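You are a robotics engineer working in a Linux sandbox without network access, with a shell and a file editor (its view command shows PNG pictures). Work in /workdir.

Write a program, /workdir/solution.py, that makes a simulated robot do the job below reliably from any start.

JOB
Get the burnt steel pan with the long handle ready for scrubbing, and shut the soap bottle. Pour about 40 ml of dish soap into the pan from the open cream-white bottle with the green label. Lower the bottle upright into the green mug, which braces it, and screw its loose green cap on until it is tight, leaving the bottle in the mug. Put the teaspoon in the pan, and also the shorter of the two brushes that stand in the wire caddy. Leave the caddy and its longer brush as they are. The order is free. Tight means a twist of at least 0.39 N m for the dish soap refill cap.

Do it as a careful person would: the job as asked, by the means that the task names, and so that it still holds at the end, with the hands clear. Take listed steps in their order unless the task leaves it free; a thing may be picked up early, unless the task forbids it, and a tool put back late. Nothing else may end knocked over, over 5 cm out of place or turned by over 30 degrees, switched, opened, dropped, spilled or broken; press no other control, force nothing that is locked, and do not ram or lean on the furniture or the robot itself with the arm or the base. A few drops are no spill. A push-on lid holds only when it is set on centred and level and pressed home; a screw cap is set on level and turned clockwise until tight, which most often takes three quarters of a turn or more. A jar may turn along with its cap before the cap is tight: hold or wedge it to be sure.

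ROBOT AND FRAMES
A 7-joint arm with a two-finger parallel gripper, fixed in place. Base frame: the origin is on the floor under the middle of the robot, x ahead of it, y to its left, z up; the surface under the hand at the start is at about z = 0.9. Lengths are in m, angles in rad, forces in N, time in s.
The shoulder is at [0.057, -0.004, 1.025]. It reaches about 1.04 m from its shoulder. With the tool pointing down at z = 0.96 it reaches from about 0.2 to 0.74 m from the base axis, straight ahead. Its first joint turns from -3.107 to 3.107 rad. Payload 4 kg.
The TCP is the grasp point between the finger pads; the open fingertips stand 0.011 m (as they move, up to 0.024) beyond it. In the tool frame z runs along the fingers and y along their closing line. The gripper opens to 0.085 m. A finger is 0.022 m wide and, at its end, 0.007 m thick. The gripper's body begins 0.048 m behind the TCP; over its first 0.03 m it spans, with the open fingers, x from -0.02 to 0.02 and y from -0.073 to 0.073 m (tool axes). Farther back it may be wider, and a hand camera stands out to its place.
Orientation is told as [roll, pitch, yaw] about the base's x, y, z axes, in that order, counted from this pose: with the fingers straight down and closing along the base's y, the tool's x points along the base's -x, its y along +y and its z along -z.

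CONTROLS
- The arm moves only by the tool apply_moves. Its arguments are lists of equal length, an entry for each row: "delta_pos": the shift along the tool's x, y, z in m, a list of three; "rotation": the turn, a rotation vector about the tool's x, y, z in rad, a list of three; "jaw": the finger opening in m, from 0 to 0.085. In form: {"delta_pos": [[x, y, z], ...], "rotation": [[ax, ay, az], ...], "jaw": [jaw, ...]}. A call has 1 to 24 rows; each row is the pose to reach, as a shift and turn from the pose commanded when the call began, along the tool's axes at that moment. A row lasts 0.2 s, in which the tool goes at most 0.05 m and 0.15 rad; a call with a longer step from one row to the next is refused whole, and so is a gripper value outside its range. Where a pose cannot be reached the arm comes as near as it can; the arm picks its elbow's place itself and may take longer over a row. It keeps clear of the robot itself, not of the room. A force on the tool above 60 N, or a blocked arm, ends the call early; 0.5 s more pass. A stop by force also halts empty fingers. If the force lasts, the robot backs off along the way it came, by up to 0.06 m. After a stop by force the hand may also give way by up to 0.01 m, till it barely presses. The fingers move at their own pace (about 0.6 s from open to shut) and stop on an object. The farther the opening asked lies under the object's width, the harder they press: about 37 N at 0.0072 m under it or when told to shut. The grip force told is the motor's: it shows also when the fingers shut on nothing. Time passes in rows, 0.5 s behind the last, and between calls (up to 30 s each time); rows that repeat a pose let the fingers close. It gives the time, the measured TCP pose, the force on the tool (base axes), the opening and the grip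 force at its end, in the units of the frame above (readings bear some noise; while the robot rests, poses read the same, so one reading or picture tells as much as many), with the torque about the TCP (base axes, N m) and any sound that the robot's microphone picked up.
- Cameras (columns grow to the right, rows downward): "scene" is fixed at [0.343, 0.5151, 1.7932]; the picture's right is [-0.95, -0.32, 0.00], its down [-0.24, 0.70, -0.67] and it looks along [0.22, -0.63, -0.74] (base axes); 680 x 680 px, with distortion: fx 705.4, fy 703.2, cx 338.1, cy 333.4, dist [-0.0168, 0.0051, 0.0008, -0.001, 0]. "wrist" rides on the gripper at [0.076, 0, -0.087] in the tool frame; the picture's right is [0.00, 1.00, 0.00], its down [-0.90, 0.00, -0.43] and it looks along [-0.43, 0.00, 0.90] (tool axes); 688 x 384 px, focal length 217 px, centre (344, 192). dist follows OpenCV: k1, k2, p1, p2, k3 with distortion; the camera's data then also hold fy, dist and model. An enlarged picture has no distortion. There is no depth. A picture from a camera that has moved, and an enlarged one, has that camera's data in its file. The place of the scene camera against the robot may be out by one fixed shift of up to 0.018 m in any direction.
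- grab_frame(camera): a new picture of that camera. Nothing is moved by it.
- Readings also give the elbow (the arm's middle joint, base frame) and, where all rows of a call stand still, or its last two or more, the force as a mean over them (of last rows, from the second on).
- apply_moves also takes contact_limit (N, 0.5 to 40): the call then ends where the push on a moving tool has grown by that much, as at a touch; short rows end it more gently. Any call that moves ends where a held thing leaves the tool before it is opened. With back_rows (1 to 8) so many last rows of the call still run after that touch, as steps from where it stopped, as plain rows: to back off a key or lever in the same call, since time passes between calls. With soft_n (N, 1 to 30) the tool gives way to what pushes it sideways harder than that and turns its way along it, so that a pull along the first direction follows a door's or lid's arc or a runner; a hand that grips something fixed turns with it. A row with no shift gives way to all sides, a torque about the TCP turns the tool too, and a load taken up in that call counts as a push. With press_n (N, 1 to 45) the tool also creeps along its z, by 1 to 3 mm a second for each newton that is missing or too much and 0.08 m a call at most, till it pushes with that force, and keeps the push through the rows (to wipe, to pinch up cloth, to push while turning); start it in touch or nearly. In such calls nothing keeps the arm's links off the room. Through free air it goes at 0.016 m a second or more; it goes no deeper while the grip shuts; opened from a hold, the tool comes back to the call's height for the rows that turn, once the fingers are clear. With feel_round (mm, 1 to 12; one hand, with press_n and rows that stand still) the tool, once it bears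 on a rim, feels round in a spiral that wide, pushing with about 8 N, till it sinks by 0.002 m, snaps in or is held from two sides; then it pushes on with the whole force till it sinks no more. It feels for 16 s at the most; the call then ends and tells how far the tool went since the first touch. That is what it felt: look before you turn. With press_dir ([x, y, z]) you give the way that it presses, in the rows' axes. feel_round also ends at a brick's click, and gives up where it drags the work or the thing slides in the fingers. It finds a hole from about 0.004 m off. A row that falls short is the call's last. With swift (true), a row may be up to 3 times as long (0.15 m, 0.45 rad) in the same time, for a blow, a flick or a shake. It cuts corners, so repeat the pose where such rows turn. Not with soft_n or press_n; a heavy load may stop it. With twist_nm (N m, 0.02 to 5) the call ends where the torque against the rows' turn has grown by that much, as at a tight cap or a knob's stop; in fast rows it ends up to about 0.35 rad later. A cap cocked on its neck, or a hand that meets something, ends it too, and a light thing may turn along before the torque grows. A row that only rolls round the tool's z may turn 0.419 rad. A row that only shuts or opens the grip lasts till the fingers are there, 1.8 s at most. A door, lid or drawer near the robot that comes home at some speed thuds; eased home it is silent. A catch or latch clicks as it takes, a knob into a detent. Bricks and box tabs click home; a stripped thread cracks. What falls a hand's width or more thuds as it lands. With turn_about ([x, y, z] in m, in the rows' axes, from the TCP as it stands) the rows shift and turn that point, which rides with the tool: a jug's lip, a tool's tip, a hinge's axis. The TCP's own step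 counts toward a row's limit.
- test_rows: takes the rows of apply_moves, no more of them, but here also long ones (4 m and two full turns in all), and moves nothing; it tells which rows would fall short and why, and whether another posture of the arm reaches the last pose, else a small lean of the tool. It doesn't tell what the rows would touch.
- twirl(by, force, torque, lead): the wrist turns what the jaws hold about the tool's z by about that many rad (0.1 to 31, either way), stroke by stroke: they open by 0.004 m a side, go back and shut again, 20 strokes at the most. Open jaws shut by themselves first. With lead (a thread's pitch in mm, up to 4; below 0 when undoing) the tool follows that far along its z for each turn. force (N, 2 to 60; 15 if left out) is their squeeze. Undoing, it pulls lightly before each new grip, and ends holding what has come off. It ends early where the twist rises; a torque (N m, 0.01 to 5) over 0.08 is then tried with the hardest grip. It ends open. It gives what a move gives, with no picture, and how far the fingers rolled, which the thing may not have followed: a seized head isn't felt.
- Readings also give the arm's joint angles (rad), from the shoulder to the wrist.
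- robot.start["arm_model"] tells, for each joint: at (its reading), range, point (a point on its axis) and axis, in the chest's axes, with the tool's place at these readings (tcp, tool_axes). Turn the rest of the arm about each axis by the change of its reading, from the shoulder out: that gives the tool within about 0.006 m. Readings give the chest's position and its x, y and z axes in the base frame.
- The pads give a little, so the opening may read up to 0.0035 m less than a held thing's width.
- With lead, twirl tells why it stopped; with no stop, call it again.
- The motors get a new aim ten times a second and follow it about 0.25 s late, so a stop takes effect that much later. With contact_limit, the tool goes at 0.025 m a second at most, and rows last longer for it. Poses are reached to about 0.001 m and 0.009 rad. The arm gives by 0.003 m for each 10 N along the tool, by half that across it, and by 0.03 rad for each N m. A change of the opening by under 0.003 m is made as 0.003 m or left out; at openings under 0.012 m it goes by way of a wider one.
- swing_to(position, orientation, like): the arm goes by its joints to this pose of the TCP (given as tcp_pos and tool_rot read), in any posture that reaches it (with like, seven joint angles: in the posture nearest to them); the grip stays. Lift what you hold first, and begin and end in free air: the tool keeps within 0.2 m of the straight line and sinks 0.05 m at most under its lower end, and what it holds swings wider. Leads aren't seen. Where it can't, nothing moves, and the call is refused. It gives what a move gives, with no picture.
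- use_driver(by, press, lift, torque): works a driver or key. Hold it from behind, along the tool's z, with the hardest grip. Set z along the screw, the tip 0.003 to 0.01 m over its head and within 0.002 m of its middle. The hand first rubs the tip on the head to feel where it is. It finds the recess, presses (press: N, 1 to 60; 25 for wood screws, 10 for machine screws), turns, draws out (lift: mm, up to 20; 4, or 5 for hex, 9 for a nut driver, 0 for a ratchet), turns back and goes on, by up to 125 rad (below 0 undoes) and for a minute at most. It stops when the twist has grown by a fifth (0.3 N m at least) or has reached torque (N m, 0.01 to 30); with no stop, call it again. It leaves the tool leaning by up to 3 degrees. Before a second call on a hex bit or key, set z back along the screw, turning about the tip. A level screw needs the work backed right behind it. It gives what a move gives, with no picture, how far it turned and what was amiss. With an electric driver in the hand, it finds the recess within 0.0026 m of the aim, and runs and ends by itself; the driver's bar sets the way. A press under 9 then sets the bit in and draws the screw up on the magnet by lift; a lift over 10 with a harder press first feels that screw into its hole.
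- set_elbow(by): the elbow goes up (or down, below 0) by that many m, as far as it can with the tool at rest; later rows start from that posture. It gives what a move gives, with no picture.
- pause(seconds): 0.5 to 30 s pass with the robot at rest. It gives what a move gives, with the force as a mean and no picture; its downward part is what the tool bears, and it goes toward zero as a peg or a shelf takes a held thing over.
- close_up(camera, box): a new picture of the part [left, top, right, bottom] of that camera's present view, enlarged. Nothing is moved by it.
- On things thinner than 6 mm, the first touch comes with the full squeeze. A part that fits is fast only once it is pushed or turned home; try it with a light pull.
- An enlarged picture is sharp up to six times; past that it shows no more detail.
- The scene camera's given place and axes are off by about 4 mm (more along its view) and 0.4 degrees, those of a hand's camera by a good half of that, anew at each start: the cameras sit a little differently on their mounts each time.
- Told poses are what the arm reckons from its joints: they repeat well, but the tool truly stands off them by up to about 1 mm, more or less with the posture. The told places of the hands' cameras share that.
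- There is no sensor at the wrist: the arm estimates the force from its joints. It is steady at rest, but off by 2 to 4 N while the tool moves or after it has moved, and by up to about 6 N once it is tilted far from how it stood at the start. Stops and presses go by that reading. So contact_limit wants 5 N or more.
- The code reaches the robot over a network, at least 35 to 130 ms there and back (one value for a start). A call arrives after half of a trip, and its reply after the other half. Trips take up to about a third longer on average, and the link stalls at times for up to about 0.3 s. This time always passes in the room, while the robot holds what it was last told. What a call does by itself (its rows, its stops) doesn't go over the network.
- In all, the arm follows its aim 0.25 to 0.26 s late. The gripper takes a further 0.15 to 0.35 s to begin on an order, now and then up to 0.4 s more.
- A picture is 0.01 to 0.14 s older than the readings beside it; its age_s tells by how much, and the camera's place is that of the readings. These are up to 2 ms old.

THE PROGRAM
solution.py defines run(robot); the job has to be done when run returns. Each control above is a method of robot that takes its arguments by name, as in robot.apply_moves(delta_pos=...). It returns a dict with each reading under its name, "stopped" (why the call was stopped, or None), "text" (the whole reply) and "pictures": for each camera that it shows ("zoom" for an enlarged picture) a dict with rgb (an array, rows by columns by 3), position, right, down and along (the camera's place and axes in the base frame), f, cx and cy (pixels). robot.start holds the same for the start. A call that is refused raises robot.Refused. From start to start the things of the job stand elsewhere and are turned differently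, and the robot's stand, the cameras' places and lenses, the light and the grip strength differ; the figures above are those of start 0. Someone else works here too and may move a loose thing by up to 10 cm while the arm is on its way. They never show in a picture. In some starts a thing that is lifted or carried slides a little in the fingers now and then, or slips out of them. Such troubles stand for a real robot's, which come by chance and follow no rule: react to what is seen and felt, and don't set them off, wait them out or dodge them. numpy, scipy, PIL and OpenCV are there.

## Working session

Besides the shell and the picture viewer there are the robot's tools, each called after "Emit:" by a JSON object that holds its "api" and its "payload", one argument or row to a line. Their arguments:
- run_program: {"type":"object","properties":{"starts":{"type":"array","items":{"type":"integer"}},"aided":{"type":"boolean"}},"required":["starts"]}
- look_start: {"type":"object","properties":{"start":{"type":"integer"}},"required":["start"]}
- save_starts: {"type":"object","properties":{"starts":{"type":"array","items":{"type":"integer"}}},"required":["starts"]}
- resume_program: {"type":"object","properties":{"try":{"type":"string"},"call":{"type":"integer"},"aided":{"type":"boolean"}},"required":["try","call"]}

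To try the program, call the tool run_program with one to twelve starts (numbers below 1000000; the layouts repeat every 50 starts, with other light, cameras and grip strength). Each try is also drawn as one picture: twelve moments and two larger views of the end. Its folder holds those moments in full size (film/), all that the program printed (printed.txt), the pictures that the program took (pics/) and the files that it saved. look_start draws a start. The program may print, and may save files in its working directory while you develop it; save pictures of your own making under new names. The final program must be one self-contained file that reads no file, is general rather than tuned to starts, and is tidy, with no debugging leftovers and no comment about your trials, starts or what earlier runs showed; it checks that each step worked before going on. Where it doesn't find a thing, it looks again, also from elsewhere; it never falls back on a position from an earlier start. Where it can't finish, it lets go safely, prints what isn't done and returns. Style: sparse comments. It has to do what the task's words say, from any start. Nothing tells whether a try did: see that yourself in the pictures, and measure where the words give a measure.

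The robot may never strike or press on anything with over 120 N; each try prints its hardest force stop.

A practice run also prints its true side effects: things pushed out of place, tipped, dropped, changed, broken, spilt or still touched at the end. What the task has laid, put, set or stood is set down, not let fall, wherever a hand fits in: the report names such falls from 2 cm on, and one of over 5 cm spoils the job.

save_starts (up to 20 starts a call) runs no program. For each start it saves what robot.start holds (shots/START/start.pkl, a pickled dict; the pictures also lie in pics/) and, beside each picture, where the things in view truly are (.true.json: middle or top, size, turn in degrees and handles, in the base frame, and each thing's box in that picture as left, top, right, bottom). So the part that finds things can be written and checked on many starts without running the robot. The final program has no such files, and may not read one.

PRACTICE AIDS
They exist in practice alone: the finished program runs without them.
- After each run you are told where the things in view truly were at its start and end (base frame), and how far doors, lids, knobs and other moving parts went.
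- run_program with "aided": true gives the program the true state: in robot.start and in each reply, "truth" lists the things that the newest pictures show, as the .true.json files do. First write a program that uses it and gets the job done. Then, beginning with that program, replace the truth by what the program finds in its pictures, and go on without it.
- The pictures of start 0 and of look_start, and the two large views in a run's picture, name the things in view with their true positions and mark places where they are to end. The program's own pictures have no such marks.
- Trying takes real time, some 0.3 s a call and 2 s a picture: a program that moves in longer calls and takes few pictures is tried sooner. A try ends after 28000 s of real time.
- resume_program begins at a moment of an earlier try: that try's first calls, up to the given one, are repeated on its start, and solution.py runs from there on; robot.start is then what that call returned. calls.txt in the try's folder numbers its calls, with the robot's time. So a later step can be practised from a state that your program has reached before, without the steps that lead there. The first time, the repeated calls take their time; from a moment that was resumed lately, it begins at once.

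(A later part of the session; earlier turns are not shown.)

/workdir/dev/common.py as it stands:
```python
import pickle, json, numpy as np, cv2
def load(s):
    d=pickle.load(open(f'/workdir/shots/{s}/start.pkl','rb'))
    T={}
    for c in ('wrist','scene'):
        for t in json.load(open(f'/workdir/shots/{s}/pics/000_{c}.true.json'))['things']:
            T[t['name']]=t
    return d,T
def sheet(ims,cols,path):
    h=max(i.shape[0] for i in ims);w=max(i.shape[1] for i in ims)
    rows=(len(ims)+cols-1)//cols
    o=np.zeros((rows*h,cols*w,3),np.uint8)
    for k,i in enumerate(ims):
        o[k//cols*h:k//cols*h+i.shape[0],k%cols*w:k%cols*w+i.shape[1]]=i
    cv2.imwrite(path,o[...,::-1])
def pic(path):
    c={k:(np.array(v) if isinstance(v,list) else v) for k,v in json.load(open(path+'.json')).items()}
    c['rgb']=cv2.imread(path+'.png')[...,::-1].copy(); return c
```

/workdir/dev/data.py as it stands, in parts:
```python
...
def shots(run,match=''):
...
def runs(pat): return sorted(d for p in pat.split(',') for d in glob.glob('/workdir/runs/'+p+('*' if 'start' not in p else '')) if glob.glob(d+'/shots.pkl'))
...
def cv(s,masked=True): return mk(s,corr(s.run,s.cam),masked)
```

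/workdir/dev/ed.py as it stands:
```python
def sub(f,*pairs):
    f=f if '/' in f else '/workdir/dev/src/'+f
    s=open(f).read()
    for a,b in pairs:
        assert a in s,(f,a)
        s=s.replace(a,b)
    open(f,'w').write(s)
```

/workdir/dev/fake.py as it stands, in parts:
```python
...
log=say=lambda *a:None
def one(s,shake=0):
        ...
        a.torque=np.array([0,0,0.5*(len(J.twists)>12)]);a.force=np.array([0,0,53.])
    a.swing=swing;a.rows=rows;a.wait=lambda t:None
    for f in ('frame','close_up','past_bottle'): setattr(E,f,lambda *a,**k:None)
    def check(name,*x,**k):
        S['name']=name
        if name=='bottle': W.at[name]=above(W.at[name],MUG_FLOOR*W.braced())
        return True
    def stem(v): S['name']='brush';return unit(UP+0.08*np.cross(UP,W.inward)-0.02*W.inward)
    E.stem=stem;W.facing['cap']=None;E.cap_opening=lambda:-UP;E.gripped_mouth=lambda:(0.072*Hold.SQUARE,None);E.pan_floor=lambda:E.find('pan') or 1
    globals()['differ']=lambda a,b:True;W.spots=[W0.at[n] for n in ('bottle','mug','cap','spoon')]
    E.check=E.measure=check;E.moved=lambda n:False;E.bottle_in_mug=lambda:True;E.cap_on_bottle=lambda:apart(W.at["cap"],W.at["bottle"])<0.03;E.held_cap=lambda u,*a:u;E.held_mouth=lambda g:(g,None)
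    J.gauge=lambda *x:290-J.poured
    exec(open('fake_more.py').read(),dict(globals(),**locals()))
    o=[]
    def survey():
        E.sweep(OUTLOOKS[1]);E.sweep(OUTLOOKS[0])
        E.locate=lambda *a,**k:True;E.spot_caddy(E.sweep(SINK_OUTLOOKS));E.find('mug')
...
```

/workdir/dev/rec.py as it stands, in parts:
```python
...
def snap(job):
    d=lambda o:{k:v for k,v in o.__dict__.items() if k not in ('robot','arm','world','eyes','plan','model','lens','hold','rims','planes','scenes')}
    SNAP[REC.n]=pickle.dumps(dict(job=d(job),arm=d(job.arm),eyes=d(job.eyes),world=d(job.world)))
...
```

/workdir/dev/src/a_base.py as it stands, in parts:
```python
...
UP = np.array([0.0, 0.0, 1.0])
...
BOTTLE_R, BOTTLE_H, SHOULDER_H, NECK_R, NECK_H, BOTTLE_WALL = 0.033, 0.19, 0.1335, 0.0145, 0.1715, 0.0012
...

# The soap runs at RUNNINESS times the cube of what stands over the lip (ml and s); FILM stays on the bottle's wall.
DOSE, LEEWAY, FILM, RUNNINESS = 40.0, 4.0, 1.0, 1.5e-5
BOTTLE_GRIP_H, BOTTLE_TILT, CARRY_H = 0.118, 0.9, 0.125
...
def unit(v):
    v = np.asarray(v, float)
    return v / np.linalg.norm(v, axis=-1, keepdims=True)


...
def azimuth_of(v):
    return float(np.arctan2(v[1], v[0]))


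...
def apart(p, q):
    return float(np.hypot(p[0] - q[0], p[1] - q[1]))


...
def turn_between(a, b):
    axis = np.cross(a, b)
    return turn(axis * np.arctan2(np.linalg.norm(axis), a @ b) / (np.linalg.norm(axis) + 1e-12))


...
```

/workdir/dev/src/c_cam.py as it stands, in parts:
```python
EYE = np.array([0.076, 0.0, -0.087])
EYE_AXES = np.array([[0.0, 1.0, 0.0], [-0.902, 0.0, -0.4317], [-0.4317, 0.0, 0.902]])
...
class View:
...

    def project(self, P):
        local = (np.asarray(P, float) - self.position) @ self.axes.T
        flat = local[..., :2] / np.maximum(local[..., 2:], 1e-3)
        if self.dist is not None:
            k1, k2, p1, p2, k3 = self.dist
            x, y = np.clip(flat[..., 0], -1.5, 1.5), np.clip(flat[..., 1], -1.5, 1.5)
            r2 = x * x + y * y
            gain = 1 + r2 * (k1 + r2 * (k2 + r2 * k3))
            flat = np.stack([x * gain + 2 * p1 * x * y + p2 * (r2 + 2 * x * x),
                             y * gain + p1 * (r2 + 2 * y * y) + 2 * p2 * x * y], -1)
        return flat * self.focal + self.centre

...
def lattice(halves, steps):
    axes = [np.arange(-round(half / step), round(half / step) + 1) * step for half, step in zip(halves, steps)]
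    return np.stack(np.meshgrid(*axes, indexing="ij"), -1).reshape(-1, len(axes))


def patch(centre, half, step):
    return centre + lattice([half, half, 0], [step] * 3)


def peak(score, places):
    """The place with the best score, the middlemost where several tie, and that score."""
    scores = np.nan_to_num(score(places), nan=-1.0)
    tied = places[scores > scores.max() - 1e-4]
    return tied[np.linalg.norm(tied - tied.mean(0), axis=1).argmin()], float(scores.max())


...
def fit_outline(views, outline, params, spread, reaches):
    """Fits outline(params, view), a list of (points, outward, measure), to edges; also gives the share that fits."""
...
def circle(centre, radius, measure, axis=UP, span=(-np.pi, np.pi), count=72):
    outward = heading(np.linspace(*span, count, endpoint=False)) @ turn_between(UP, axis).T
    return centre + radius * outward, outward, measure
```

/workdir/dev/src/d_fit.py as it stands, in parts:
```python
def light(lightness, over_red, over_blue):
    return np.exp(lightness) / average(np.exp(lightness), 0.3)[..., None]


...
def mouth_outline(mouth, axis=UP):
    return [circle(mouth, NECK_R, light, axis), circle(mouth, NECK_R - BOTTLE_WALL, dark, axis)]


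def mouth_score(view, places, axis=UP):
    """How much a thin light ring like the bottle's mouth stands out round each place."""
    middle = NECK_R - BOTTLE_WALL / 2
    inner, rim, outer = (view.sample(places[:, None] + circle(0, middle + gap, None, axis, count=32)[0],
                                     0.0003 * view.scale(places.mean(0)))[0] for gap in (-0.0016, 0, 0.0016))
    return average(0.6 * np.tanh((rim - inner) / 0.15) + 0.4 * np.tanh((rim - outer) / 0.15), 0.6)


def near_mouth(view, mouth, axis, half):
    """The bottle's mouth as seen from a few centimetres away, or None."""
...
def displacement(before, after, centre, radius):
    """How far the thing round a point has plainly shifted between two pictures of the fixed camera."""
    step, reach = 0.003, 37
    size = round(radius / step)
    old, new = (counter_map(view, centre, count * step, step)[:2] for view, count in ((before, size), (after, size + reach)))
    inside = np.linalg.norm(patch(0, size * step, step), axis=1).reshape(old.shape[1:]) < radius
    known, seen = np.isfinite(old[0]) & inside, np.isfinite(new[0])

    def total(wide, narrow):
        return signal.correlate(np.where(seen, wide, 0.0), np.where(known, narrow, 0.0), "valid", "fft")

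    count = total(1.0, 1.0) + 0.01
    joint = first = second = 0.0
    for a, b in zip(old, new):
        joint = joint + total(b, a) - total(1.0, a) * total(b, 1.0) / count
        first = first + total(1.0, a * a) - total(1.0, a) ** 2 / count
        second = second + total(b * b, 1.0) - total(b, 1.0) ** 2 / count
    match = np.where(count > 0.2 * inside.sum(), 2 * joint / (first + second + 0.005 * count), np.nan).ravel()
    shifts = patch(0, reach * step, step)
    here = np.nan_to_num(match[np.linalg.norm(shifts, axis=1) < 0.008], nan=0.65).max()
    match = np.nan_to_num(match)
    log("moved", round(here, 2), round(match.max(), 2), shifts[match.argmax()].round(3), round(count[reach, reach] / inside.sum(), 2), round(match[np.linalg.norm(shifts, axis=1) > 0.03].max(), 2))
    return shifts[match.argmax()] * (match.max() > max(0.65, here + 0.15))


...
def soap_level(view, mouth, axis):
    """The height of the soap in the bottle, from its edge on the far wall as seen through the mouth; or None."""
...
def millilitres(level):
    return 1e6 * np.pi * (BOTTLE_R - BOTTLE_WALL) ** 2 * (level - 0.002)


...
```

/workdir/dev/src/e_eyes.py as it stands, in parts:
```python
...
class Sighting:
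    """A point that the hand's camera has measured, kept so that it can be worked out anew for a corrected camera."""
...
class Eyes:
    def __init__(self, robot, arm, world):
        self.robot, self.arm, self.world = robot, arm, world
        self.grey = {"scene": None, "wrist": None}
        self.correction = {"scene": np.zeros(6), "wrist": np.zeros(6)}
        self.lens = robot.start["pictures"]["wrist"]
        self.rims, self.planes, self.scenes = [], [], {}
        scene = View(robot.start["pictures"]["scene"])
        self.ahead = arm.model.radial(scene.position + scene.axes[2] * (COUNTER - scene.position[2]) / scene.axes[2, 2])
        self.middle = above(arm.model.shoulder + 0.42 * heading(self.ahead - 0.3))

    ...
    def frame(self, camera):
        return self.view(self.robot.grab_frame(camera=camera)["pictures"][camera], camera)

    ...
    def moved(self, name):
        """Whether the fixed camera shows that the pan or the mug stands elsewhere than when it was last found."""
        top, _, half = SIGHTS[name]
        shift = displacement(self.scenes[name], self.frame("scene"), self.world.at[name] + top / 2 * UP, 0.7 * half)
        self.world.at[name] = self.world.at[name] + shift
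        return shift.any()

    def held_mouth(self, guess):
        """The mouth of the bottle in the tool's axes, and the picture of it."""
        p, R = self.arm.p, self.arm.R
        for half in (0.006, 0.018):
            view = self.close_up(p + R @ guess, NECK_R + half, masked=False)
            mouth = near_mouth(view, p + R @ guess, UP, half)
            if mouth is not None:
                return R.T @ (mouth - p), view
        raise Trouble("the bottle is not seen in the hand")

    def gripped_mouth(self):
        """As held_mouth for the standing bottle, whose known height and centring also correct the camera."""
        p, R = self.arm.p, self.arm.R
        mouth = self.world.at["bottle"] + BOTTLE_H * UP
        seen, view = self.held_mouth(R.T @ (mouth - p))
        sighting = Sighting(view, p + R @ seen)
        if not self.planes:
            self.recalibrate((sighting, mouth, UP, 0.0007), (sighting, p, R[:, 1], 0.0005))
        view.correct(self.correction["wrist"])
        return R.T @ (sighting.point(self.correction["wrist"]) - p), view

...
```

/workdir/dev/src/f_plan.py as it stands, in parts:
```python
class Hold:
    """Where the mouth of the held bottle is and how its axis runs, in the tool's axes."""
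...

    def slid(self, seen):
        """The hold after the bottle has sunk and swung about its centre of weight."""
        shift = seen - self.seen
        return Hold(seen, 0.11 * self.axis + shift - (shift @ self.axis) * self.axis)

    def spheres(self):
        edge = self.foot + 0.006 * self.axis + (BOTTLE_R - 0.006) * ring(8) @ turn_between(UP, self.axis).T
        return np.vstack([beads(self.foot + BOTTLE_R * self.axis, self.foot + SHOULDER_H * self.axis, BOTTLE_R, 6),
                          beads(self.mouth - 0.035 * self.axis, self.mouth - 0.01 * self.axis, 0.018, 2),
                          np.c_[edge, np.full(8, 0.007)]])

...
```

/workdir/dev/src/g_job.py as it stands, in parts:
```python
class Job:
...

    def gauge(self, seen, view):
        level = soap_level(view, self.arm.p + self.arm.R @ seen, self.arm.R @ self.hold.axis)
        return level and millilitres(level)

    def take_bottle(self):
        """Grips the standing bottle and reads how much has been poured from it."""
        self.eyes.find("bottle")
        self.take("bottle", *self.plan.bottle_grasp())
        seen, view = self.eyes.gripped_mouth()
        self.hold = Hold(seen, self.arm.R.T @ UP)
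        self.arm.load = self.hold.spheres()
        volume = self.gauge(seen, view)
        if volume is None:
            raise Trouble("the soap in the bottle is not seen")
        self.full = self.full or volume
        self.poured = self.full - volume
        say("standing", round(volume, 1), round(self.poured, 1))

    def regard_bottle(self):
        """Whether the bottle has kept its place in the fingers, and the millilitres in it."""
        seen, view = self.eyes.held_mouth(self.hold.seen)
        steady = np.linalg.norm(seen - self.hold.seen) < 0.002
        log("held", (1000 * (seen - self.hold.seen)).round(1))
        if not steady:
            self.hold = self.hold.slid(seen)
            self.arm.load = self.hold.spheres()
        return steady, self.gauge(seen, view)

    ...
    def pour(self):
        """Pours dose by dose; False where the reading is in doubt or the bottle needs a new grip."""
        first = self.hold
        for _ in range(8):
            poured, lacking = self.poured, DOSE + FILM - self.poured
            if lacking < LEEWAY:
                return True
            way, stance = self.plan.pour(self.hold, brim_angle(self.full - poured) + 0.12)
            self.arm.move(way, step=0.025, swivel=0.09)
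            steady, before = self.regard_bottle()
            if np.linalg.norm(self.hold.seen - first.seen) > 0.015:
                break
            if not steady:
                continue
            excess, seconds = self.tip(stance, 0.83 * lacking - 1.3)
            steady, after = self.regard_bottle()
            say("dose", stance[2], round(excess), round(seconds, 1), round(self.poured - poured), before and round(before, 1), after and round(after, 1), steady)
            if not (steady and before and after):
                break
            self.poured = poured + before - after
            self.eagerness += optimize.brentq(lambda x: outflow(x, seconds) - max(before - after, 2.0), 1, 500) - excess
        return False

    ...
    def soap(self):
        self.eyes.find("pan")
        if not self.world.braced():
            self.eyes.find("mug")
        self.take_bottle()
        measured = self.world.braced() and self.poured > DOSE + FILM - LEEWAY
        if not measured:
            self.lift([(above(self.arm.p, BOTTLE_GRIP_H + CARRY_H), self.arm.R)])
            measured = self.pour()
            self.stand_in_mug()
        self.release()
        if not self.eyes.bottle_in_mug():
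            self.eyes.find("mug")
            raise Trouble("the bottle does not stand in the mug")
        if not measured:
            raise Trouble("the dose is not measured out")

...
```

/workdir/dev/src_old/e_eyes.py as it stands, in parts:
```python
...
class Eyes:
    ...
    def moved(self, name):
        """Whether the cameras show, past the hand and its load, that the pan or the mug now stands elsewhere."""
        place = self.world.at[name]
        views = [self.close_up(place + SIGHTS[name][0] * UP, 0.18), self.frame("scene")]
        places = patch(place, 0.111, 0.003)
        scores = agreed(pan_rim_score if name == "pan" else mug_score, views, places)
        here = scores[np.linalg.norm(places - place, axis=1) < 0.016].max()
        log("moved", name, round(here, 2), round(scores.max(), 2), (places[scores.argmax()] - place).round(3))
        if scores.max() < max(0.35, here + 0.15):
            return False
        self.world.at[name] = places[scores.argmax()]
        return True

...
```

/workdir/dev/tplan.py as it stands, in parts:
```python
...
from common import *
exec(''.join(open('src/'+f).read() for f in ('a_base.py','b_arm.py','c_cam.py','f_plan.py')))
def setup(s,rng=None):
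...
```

```bash
cd /workdir/dev; export OMP_NUM_THREADS=1; cat > /tmp/e.py <<'E'
from ed import *
sub('d_fit.py',
('''    match = np.where(count > 0.2 * inside.sum(), 2 * joint / (first + second + 0.005 * count), np.nan).ravel()
    shifts = patch(0, reach * step, step)
    here = np.nan_to_num(match[np.linalg.norm(shifts, axis=1) < 0.008], nan=0.65).max()
    match = np.nan_to_num(match)
''','''    match, share = (2 * joint / (first + second + 0.005 * count)).ravel(), count.ravel() / inside.sum()
    shifts = patch(0, reach * step, step)
    here = np.where(share > 0.1, match, 0.65)[np.linalg.norm(shifts, axis=1) < 0.008].max()
    match = np.where(share > 0.3, match, 0.0)
'''))
sub('e_eyes.py',
('''self.rims, self.planes, self.scenes = [], [], {}''','''self.rims, self.planes, self.alarms, self.scenes = [], [], [], {}'''),
('''        shift = displacement(self.scenes[name], self.frame("scene"), self.world.at[name] + top / 2 * UP, 0.7 * half)
        self.world.at[name] = self.world.at[name] + shift
        return shift.any()
''','''        place = self.world.at[name]
        shift = displacement(self.scenes[name], self.frame("scene"), place + top / 2 * UP, 0.7 * half)
        # The same shift from the same place is an alarm that a look from above has since disproved.
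        if not shift.any() or any(apart(place, old) < 0.005 and apart(shift, by) < 0.02 for old, by in self.alarms):
            return False
        self.alarms.append((place, shift))
        self.world.at[name] = place + shift
        return True
'''),
('''            if mouth is not None:
                return R.T @ (mouth - p), view
''','''            if mouth is not None:
                return view.in_hand(mouth), view
'''),
('''        p, R = self.arm.p, self.arm.R
        mouth = self.world.at["bottle"] + BOTTLE_H * UP
        seen, view = self.held_mouth(R.T @ (mouth - p))
        sighting = Sighting(view, p + R @ seen)
''','''        mouth = self.world.at["bottle"] + BOTTLE_H * UP
        seen, view = self.held_mouth(self.arm.R.T @ (mouth - self.arm.p))
        p, R = view.hand()
        sighting = Sighting(view, p + R @ seen)
'''),
('''return view.in_hand(mouth), view''','''p, R = view.hand()
                return R.T @ (mouth - p), view'''))
sub('c_cam.py',
('''    def project(self, P):''','''    def hand(self):
        """The tool's pose that goes with a picture of the hand's camera."""
        R = self.told_axes.T @ EYE_AXES
        return self.told - R @ EYE, R

    def project(self, P):'''))
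sub('f_plan.py',
('''    def slid(self, seen):
        """The hold after the bottle has sunk and swung about its centre of weight."""
        shift = seen - self.seen
        return Hold(seen, 0.11 * self.axis + shift - (shift @ self.axis) * self.axis)
''','''    def steady(self, seen):
        return np.linalg.norm(seen - self.seen) < 0.0007

    def slid(self, seen):
        """The hold after the bottle has crept round in the pads, or has sunk and swung about its centre of weight."""
        shift, lever = seen - self.seen, BOTTLE_H - BOTTLE_GRIP_H if self.steady(seen) else 0.11
        return Hold(seen, lever * self.axis + shift - (shift @ self.axis) * self.axis)
'''))
sub('g_job.py',
('''        level = soap_level(view, self.arm.p + self.arm.R @ seen, self.arm.R @ self.hold.axis)
''','''        p, R = view.hand()
        level = soap_level(view, p + R @ seen, R @ self.hold.slid(seen).axis)
'''),
('''        self.hold = Hold(seen, self.arm.R.T @ UP)
''','''        self.hold = Hold(seen, view.hand()[1].T @ UP)
'''),
('''        steady = np.linalg.norm(seen - self.hold.seen) < 0.002
''','''        steady = self.hold.steady(seen)
'''),
('''            if not (steady and before and after):
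                break
''','''            expected = self.poured - poured
            if not (steady and before and after and 0.7 * expected - 2.5 < before - after < 1.3 * expected + 6):
                break
'''))
E
PYTHONPATH=. python3 /tmp/e.py
sed -i 's/E.gripped_mouth=lambda:(0.072\*Hold.SQUARE,None)/E.gripped_mouth=lambda:(0.072*Hold.SQUARE,type("V",(),dict(hand=lambda s:(a.p,a.R)))())/' fake.py
cat > t13.py <<'E'
from data import *
for r in runs(sys.argv[1]):
    o=[]
    for s in shots(r,'held_mouth'):
        v=cv(s,False);stand='gripped' in s.tag;p,R=v.hand()
        guess=s.at['bottle']+BOTTLE_H*UP if stand else p+R@hold.seen
        m=near_mouth(v,guess,UP,0.006)
        if m is None: m=near_mouth(v,guess,UP,0.018)
        if m is None: o.append('none');continue
        seen=R.T@(m-p)
        if stand: hold=Hold(seen,R.T@UP)
        d=1000*np.linalg.norm(seen-hold.seen)
        if not hold.steady(seen): hold=hold.slid(seen)
        o.append('%s%.1f(%.1f)'%('S' if stand else '',millilitres(soap_level(v,m,R@hold.slid(seen).axis) or 0.002),d))
    print(r.split('start')[-1],*o,'| pred',[l.split()[4] for l in open(r+'/log.txt') if l.startswith('  dose')],flush=True)
E
(python3 t13.py 036,037 > /tmp/a.txt 2>&1 &  python3 t13.py 032 > /tmp/b.txt 2>&1; wait); cut -c1-250 /tmp/a.txt /tmp/b.txt | tail -30
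```

```text
231 S298.3(0.0) 298.9(0.1) 264.6(0.1) 265.3(0.1) 258.9(0.1) 255.1(0.7) | pred ['33', '4']
237 S298.3(0.0) 298.9(0.0) 269.7(0.0) 270.4(0.1) 259.6(0.1) 253.2(3.2) | pred ['32', '8']
325 S295.1(0.0) 295.8(0.1) 219.5(10.1) 218.3(0.1) 221.4(0.4) S262.1(0.0) 253.8(8.1) 253.2(0.3) 245.6(0.3) 244.9(0.3) | pred ['32', '5']
326 S295.8(0.0) 297.0(0.1) 262.7(0.1) 262.7(0.1) 255.7(0.1) 255.7(0.3) | pred ['33', '5']
327 S295.1(0.0) 296.4(0.0) 257.6(0.1) 260.8(3.6) | pred ['33']
329 S293.2(0.0) 294.5(0.1) 260.2(0.3) 260.8(0.3) 255.1(0.3) 255.1(0.3) | pred ['33', '3']
330 S299.6(0.0) 300.2(0.1) 266.5(0.1) 267.2(0.1) 264.6(1.2) 264.6(0.0) 258.9(0.0) 258.9(0.0) 257.6(0.1) 236.7(4.7) | pred ['33', '4', '9', '3']
332 S294.5(0.0) 297.0(0.6) S293.9(0.0) 292.6(0.7) S295.8(0.0) 295.1(0.2) S295.1(0.0) 292.6(0.7) S295.1(0.0) 297.7(0.6) S295.1(0.0) 295.8(0.2) S295.1(0.0) 292.6(0.7) S295.1(0.0) 297.0(0.3) 262.7(0.4) 263.4(0.3) 254.5(0.9) 256.4(0.8) | pred ['33', '4']
334 S293.9(0.0) 294.5(0.1) 254.5(0.0) 253.2(0.1) | pred ['33']
336 S292.6(0.0) 291.3(3.4) 291.3(0.2) 248.1(0.1) 246.8(0.1) | pred ['33']
338 S293.9(0.0) 295.1(0.0) 256.4(0.1) 256.4(0.0) | pred ['32']
339 S296.4(0.0) 297.0(0.1) 267.8(0.1) 267.8(0.1) 257.6(0.6) 260.8(0.2) 253.8(0.4) 252.6(0.4) | pred ['33', '7', '5']
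111 S293.9(0.0) 294.5(0.0) 260.2(0.1) 260.2(0.1) 254.5(0.1) 255.1(0.2) | pred ['33', '3']
112 S297.0(0.0) 297.7(0.1) 264.0(0.3) 263.4(0.2) 255.7(0.3) 255.1(0.2) | pred ['30', '5']
113 S297.0(0.0) S294.5(0.0) 278.0(8.6) 276.7(0.1) 277.3(0.7) 273.5(12.0) 290.7(0.9) S256.4(0.0) | pred ['31']
115 S293.2(0.0) 295.8(2.7) 295.8(0.1) 255.7(7.0) 253.8(4.4) S255.1(0.0) | pred ['33']
116 S297.7(0.0) 298.9(0.1) 264.6(0.0) 265.9(0.1) 258.3(0.1) S261.5(0.0) 261.5(0.1) 254.5(0.0) 258.3(0.1) | pred ['33', '4', '4']
118 S297.0(0.0) 297.7(0.0) 265.9(0.0) 267.2(0.0) 258.3(0.1) 258.3(0.1) | pred ['33', '7']
119 S296.4(0.0) 295.8(0.1) 260.2(0.2) 260.8(0.3) 267.8(11.0) 266.5(0.1) 266.5(0.3) S262.1(0.0) 263.4(0.2) 253.2(0.2) 252.6(0.2) | pred ['32', '5', '5']
120 S292.0(0.0) 292.6(0.1) 253.2(0.1) 252.6(0.2) | pred ['33']
121 S295.1(0.0) 294.5(0.7) 244.3(3.4) 229.7(7.8) 224.6(2.6) 227.1(0.3) 227.8(0.4) 227.8(0.4) 221.4(1.4) S265.3(0.0) 251.3(8.2) 264.6(4.3) 263.4(0.3) 249.4(0.4) 248.1(0.6) | pred ['32', '9']
123 S296.4(0.0) 295.8(0.0) 263.4(0.1) 264.0(0.1) 255.7(0.1) 255.7(0.1) | pred ['33', '6']
124 S293.9(0.0) 294.5(0.1) 257.0(0.1) S262.7(0.0) 265.3(1.6) 260.2(4.9) 259.6(0.1) S257.0(0.0) 252.6(2.6) 251.9(0.2) 245.6(0.1) 234.1(2.5) | pred ['33', '8', '3']
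135 S294.5(0.0) 297.0(0.7) 269.1(0.7) 271.6(0.9) 258.3(0.8) 259.6(0.8) | pred ['32', '10']
```

```bash
cd /workdir/dev; export OMP_NUM_THREADS=1; cat > t14.py <<'E'
from data import *
ims=[]
for r,ns in (('032_start135',(0,1,3)),('037_start332',(0,1,3)),('037_start339',(3,4))):
    for k,s in enumerate(shots(r,'held_mouth')):
        v=cv(s,False);stand='gripped' in s.tag;p,R=v.hand()
        guess=s.at['bottle']+BOTTLE_H*UP if stand else p+R@seen
        m=near_mouth(v,guess,UP,0.006)
        if stand: seen=R.T@(m-p)
        if k in ns:
            im=(255*(v.rgb/255.)**0.7).astype(np.uint8);c=v.project(m).astype(int);im=cv2.resize(im,None,fx=1.5,fy=1.5)
            for o in mouth_outline(m):
                for u in (v.project(o[0])+.5)*1.5-.5: cv2.circle(im,tuple(np.round(u).astype(int).tolist()),1,(255,0,0),-1)
            c=(c*1.5).astype(int);ims.append(im[max(c[1]-190,0):c[1]+190,c[0]-220:c[0]+220]);print(r,k,(1000*v.axes@(m-v.position)).round(2))
        if k>=max(ns): break
sheet(ims,4,'/workdir/view/a.png')
E
python3 t14.py 2>&1 | tail
```

```text
032_start135 0 [ 1.23 -0.66 49.29]
032_start135 1 [ 1.51 -0.81 49.89]
032_start135 3 [ 1.49 -1.05 50.03]
037_start332 0 [ 0.11 -2.78 44.74]
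037_start332 1 [ 0.39 -2.84 45.28]
037_start332 3 [ 1.29 -3.49 44.19]
037_start339 3 [-0.05  0.71 45.18]
037_start339 4 [ 0.14  0.88 44.69]
```

View /workdir/view/a.png

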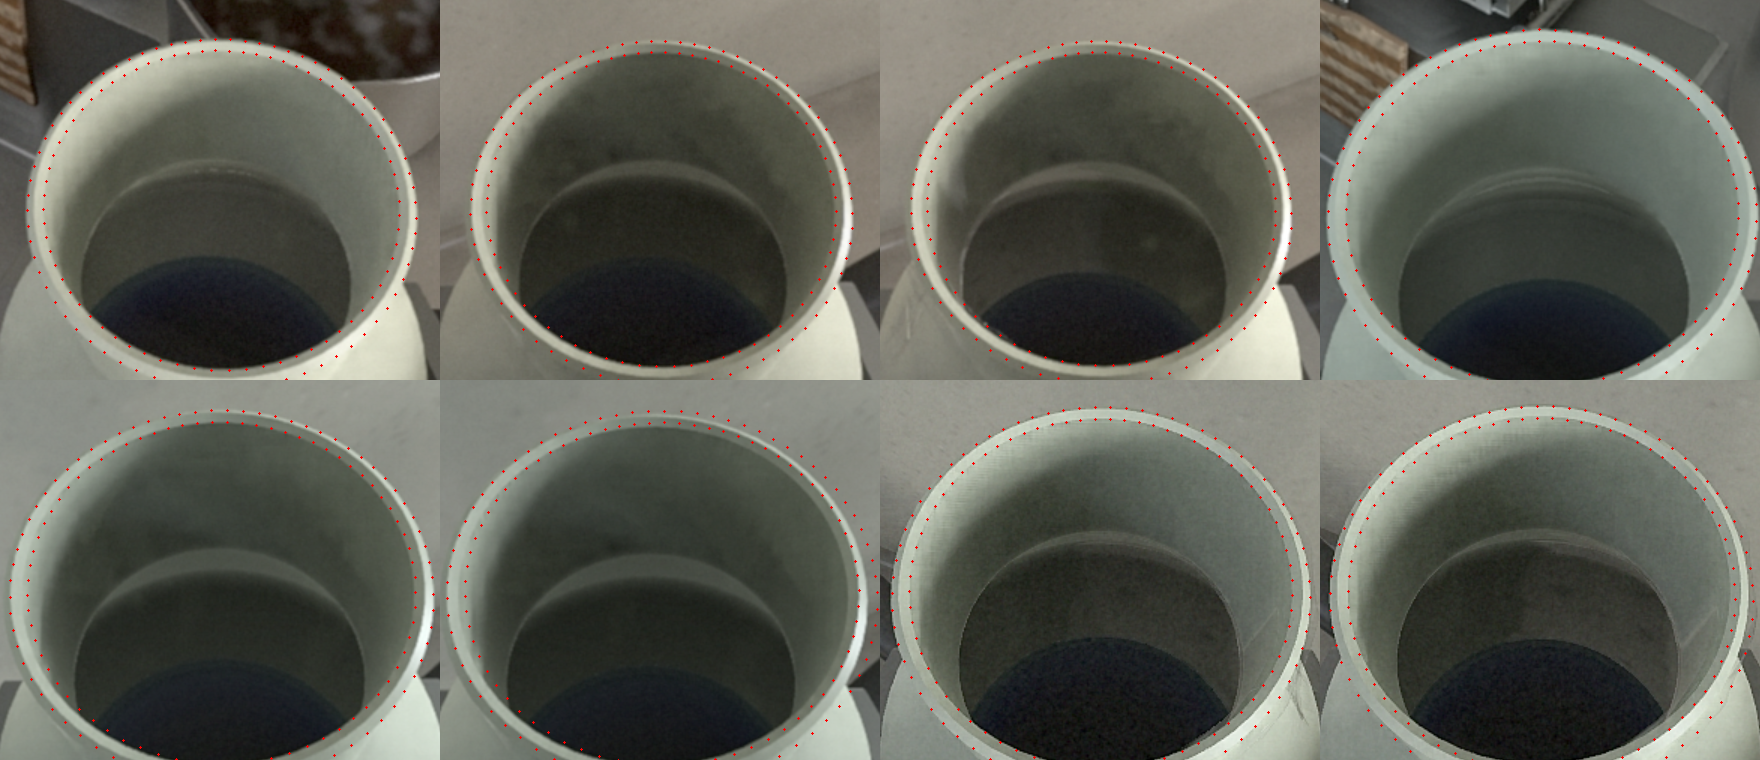

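```bash
cd /workdir/dev; export OMP_NUM_THREADS=1; cat > t15.py <<'E'
from data import *
def variants(v,m):
    far=azimuth_of(m-v.position)
    tint=lambda l,r,b:light(l,r,b)+3*r
    A=lambda x,_:mouth_outline(x)
    B=lambda x,_:[circle(x,NECK_R,light,UP,far+np.array([-2.2,2.2])),circle(x,NECK_R-BOTTLE_WALL,dark,UP,far+np.pi+np.array([-1.1,1.1]),40)]
    C=lambda x,_:[circle(x,NECK_R,tint,UP,far+np.array([-2.0,2.0])),circle(x,NECK_R-BOTTLE_WALL,dark,UP,far+np.pi+np.array([-1.0,1.0]),40)]
    D=lambda x,_:C(x,_)+[circle(x,NECK_R-BOTTLE_WALL,dark,UP,count=40)]
    return [v.axes@(fit_outline([v],f,m,[0.002]*3,(0.0012,0.0008,0.0005))[0]-v.position) for f in (A,B,C,D)]
out=[]
for r in runs(sys.argv[1]):
    for s in shots(r,'held_mouth'):
        v=cv(s,False);stand='gripped' in s.tag;p,R=v.hand()
        guess=s.at['bottle']+BOTTLE_H*UP if stand else p+R@seen
        sight = turn_between(UP, unit(guess - v.position))
        m,sc=peak(lambda places: mouth_score(v, places),guess + lattice([0.009] * 3, [0.0007, 0.0007, 0.0015]) @ sight.T)
        if sc<0.4: continue
        seen=R.T@(m-p);X=np.array(variants(v,m))
        if not stand: out.append(1000*np.linalg.norm(X-last,axis=1))
        last=X
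np.save('/tmp/t15_%s.npy'%sys.argv[1][:3],out)
E
(python3 t15.py 036,037 2>&1 | tail -3 &  python3 t15.py 032 2>&1 | tail -3; wait); python3 -c "
import numpy as np
a=np.vstack([np.load('/tmp/t15_%s.npy'%k) for k in ('036','032')]);a=a[a.min(1)<0.6];print(len(a));print(np.percentile(a,[50,90,97,100],axis=0).round(2))"
```

```text
121
[[0.08 0.12 0.13 0.1 ]
 [0.68 0.47 0.42 0.35]
 [0.78 0.83 0.89 1.06]
 [0.91 1.62 2.13 1.43]]
```

```bash
cd /workdir/dev; export OMP_NUM_THREADS=1; cat > /tmp/e.py <<'E'
from ed import *
sub('f_plan.py',('< 0.0007\n','< 0.001\n'))
sub('a_base.py',('''(ml and s); FILM stays on the bottle's wall.
DOSE, LEEWAY, FILM, RUNNINESS = 40.0, 4.0, 1.0, 1.5e-5''','''(ml and s).
# Of the level's fall right after a dose, the share FILM is still on the bottle's wall.
DOSE, LEEWAY, FILM, RUNNINESS = 40.0, 3.5, 0.07, 1.5e-5'''))
sub('g_job.py',
('''        if not steady:
            self.hold = self.hold.slid(seen)
            self.arm.load = self.hold.spheres()
''','''        self.hold = self.hold.slid(seen)
        self.arm.load = self.hold.spheres()
'''),
('''def gauge(self, seen, view):''','''def gauge(self, view):'''),
('''self.gauge(seen, view)''','''self.gauge(view)'''),
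('''p + R @ seen, R @ self.hold.slid(seen).axis)''','''p + R @ self.hold.seen, R @ self.hold.axis)'''),
('''DOSE + FILM - self.poured''','''DOSE - self.poured'''),
('''DOSE + FILM - LEEWAY''','''DOSE - LEEWAY'''),
('''0.83 * lacking - 1.3''','''0.88 * lacking - 1.0'''),
('''self.poured = poured + before - after''','''self.poured = poured + (1 - FILM) * (before - after)'''))
E
PYTHONPATH=. python3 /tmp/e.py; cat res.py; grep STEP ../runs/037_start326/log.txt ../runs/037_start336/log.txt
```

```text
# res.py RUN CALL 'code' : build a solution that restores the snapshot and runs code (job, robot available)
import sys,pickle,glob
run,n,code=sys.argv[1],int(sys.argv[2]),sys.argv[3]
S=pickle.load(open('/workdir/runs/%s/snap.pkl'%run,'rb'));b=S[max(k for k in S if k<=n)]
src=''.join(open(f).read() for f in sorted(glob.glob('/workdir/dev/src/[a-g]_*.py')))
src+='''
def run(robot):
    robot.start=dict(robot.start,pictures={c:robot.grab_frame(camera=c)["pictures"][c] for c in ("wrist","scene")})
    job=Job(robot);S=pickle.loads(%r)
    job.__dict__.update(S['job']);job.eyes.__dict__.update(S['eyes']);job.world.__dict__.update(S['world']);job.eyes.recalibrate=lambda *a:None
    arm,eyes,world=job.arm,job.eyes,job.world
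'''%b+''.join('    '+l+'\n' for l in code.split('\n'))
open('/workdir/solution.py','w').write(src+open('/workdir/dev/rec.py').read())
../runs/037_start326/log.txt:  STEP survey 0
../runs/037_start326/log.txt:  STEP soap 37
../runs/037_start326/log.txt:  STEP cap 89
../runs/037_start326/log.txt:  STEP spoon 159
../runs/037_start326/log.txt:  STEP brush 185
../runs/037_start326/log.txt:  STEP let_go 218
../runs/037_start336/log.txt:  STEP survey 0
../runs/037_start336/log.txt:  STEP soap 32
../runs/037_start336/log.txt:  STEP cap 77
../runs/037_start336/log.txt:  STEP spoon 144
../runs/037_start336/log.txt:  STEP spoon 163
../runs/037_start336/log.txt:  STEP brush 189
../runs/037_start336/log.txt:  STEP let_go 220
```

```bash
cd /workdir/dev; python3 res.py 037_start336 77 'eyes.find("cap")
for k in range(2):
    arm.grip(OPEN);eyes.find("cap");o=eyes.cap_opening();say("seen",o.round(2),REC.T["cap"]["tilt"],REC.T["cap"]["yaw"],REC.T["cap"]["centre"],REC.n)
    grasp,rest=job.plan.cap_turn(-o);job.take("cap",*grasp);job.lift([(arm.p+0.05*UP,arm.R)]);job.rest=rest;job.put_down()
say("now",REC.T["cap"]["tilt"],REC.n)
def rc(): job.set_cap()
say(job.attempt(rc,4));say(REC.T["cap"]["tilt"],REC.T["cap"]["centre"])'
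```

```text
(no output)
```

Emit:
{"api": "resume_program", "payload": {
  "try": "037_start336",
  "call": 77,
  "aided": true
}}

```text
start 336: the program ran to its end; ended at 223 s after 35 calls; force stops 0; side effects: none; picture: runs/038_start336/film.png
truly, at the start (base frame, m): dish soap refill bottle middle [0.61, -0.062, 0.995], turned -10.0 degrees; burnt milk pan middle [0.813, -0.075, 0.949], turned 90.0 degrees; used mug middle [0.367, -0.133, 0.947], turned 48.0 degrees; used teaspoon middle [0.572, -0.146, 0.907], turned 173.0 degrees; coconut fibre pot brush middle [0.813, 0.235, 1.004], turned 130.0 degrees; dish soap refill cap middle [0.53, -0.05, 0.909], turned -90.0 degrees
truly, at the end (base frame, m): 
truly, parts that move: tap spout turns from 0 (shut) to 55 (open) degrees: 0 at the start, 0 to 0 on the way, 0 at the end; cutlery unit drawer slides from 0 (shut) to 565 (open) mm: 0 at the start, 0 to 0 on the way, 0 at the end; soap pump slides from 0 (shut) to 11 (open) mm: -0 at the start, -0 to -0 on the way, -0 at the end; clip jaw turns from -20 (shut) to 24 (open) degrees: -0 at the start, -0 to -0 on the way, -0 at the end; tap lever turns from 0 (shut) to 18 (open) degrees: 0 at the start, 0 to 0 on the way, 0 at the end; tap heat hub turns from 0 (shut) to 70 (open) degrees: -0 at the start, -0 to -0 on the way, -0 at the end
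hollow 0.33 None
seen [-0. -0. -1.] 0 -90.0 [0.53, -0.05, 0.909] 7
hollow 0.9 -2.090362349911989
seen [ 0.5   0.87 -0.  ] 90 -29.0 [0.544, -0.035, 0.918] 24
now 180 35
,eyes=d(job.eyes),world=d(job.world)))
                ~~~~~~~~~~~~^^^^^^^^^^^^^^^^^^^^^^^^^^^^^^^^^^^^^^^^^^^^^^^^^^^^^^^^^^^^^^^^^^^^^
AttributeError: Can't get local object 'run.<locals>.<lambda>'
```

```bash
cd /workdir/dev; sed -i "s/'planes','scenes')/'planes','scenes','recalibrate')/" rec.py; tail -2 ../runs/038_start336/calls.txt; python3 res.py 037_start336 77 'def rc(): job.set_cap()
say(job.attempt(rc,4));say(REC.T["cap"]["tilt"],REC.T["cap"]["centre"])'
```

```text
111 221.4 s apply_moves
112 223.0 s apply_moves
```

Emit:
{"api": "resume_program", "payload": {
  "try": "038_start336",
  "call": 112,
  "aided": true
}}

```text
start 336: the program ran to its end; ended at 332 s after 65 calls; force stops 0; side effects: none; picture: runs/039_start336/film.png
truly, at the start (base frame, m): dish soap refill bottle middle [0.61, -0.062, 0.995], turned -10.0 degrees; burnt milk pan middle [0.813, -0.075, 0.949], turned 90.0 degrees; used mug middle [0.367, -0.133, 0.947], turned 48.0 degrees; used teaspoon middle [0.572, -0.146, 0.907], turned 173.0 degrees; coconut fibre pot brush middle [0.813, 0.235, 1.004], turned 130.0 degrees; dish soap refill cap middle [0.53, -0.05, 0.909], turned -90.0 degrees
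truly, at the end (base frame, m): dish soap refill bottle middle [0.353, -0.148, 1.002], turned -9.0 degrees; burnt milk pan middle [0.813, -0.075, 0.949], turned 90.0 degrees; used mug middle [0.365, -0.135, 0.947], turned 47.0 degrees; used teaspoon middle [0.572, -0.146, 0.907], turned 173.0 degrees; coconut fibre pot brush middle [0.813, 0.235, 1.004], turned 130.0 degrees; dish soap refill cap middle [0.353, -0.148, 1.094], turned 147.0 degrees
truly, parts that move: soap pump slides from 0 (shut) to 11 (open) mm: -0 at the start, -0 to -0 on the way, -0 at the end; clip jaw turns from -20 (shut) to 24 (open) degrees: -0 at the start, -0 to -0 on the way, -0 at the end; cutlery unit drawer slides from 0 (shut) to 565 (open) mm: 0 at the start, 0 to 0 on the way, 0 at the end; tap lever turns from 0 (shut) to 18 (open) degrees: 0 at the start, 0 to 0 on the way, 0 at the end; tap heat hub turns from 0 (shut) to 70 (open) degrees: -0 at the start, -0 to -0 on the way, -0 at the end
hollow 1.0 None
hollow 0.42 -2.091474865282347
hollow 0.3 None
cap on [ 0.3  0.1 -9.6] [ 3.2  0.  26.1]
None
0 [0.353, -0.148, 1.094]
```

```bash
cd /workdir/dev; export OMP_NUM_THREADS=1; python3 fake.py "[2,32]" 2>&1 | tail -5; cat src/[a-g]_*.py rec.py > ../solution.py
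```

```text
2  53/2 63/6 99/3 28/2 41/3 
32  56/2 61/5 98/3 32/2 38/2 
```

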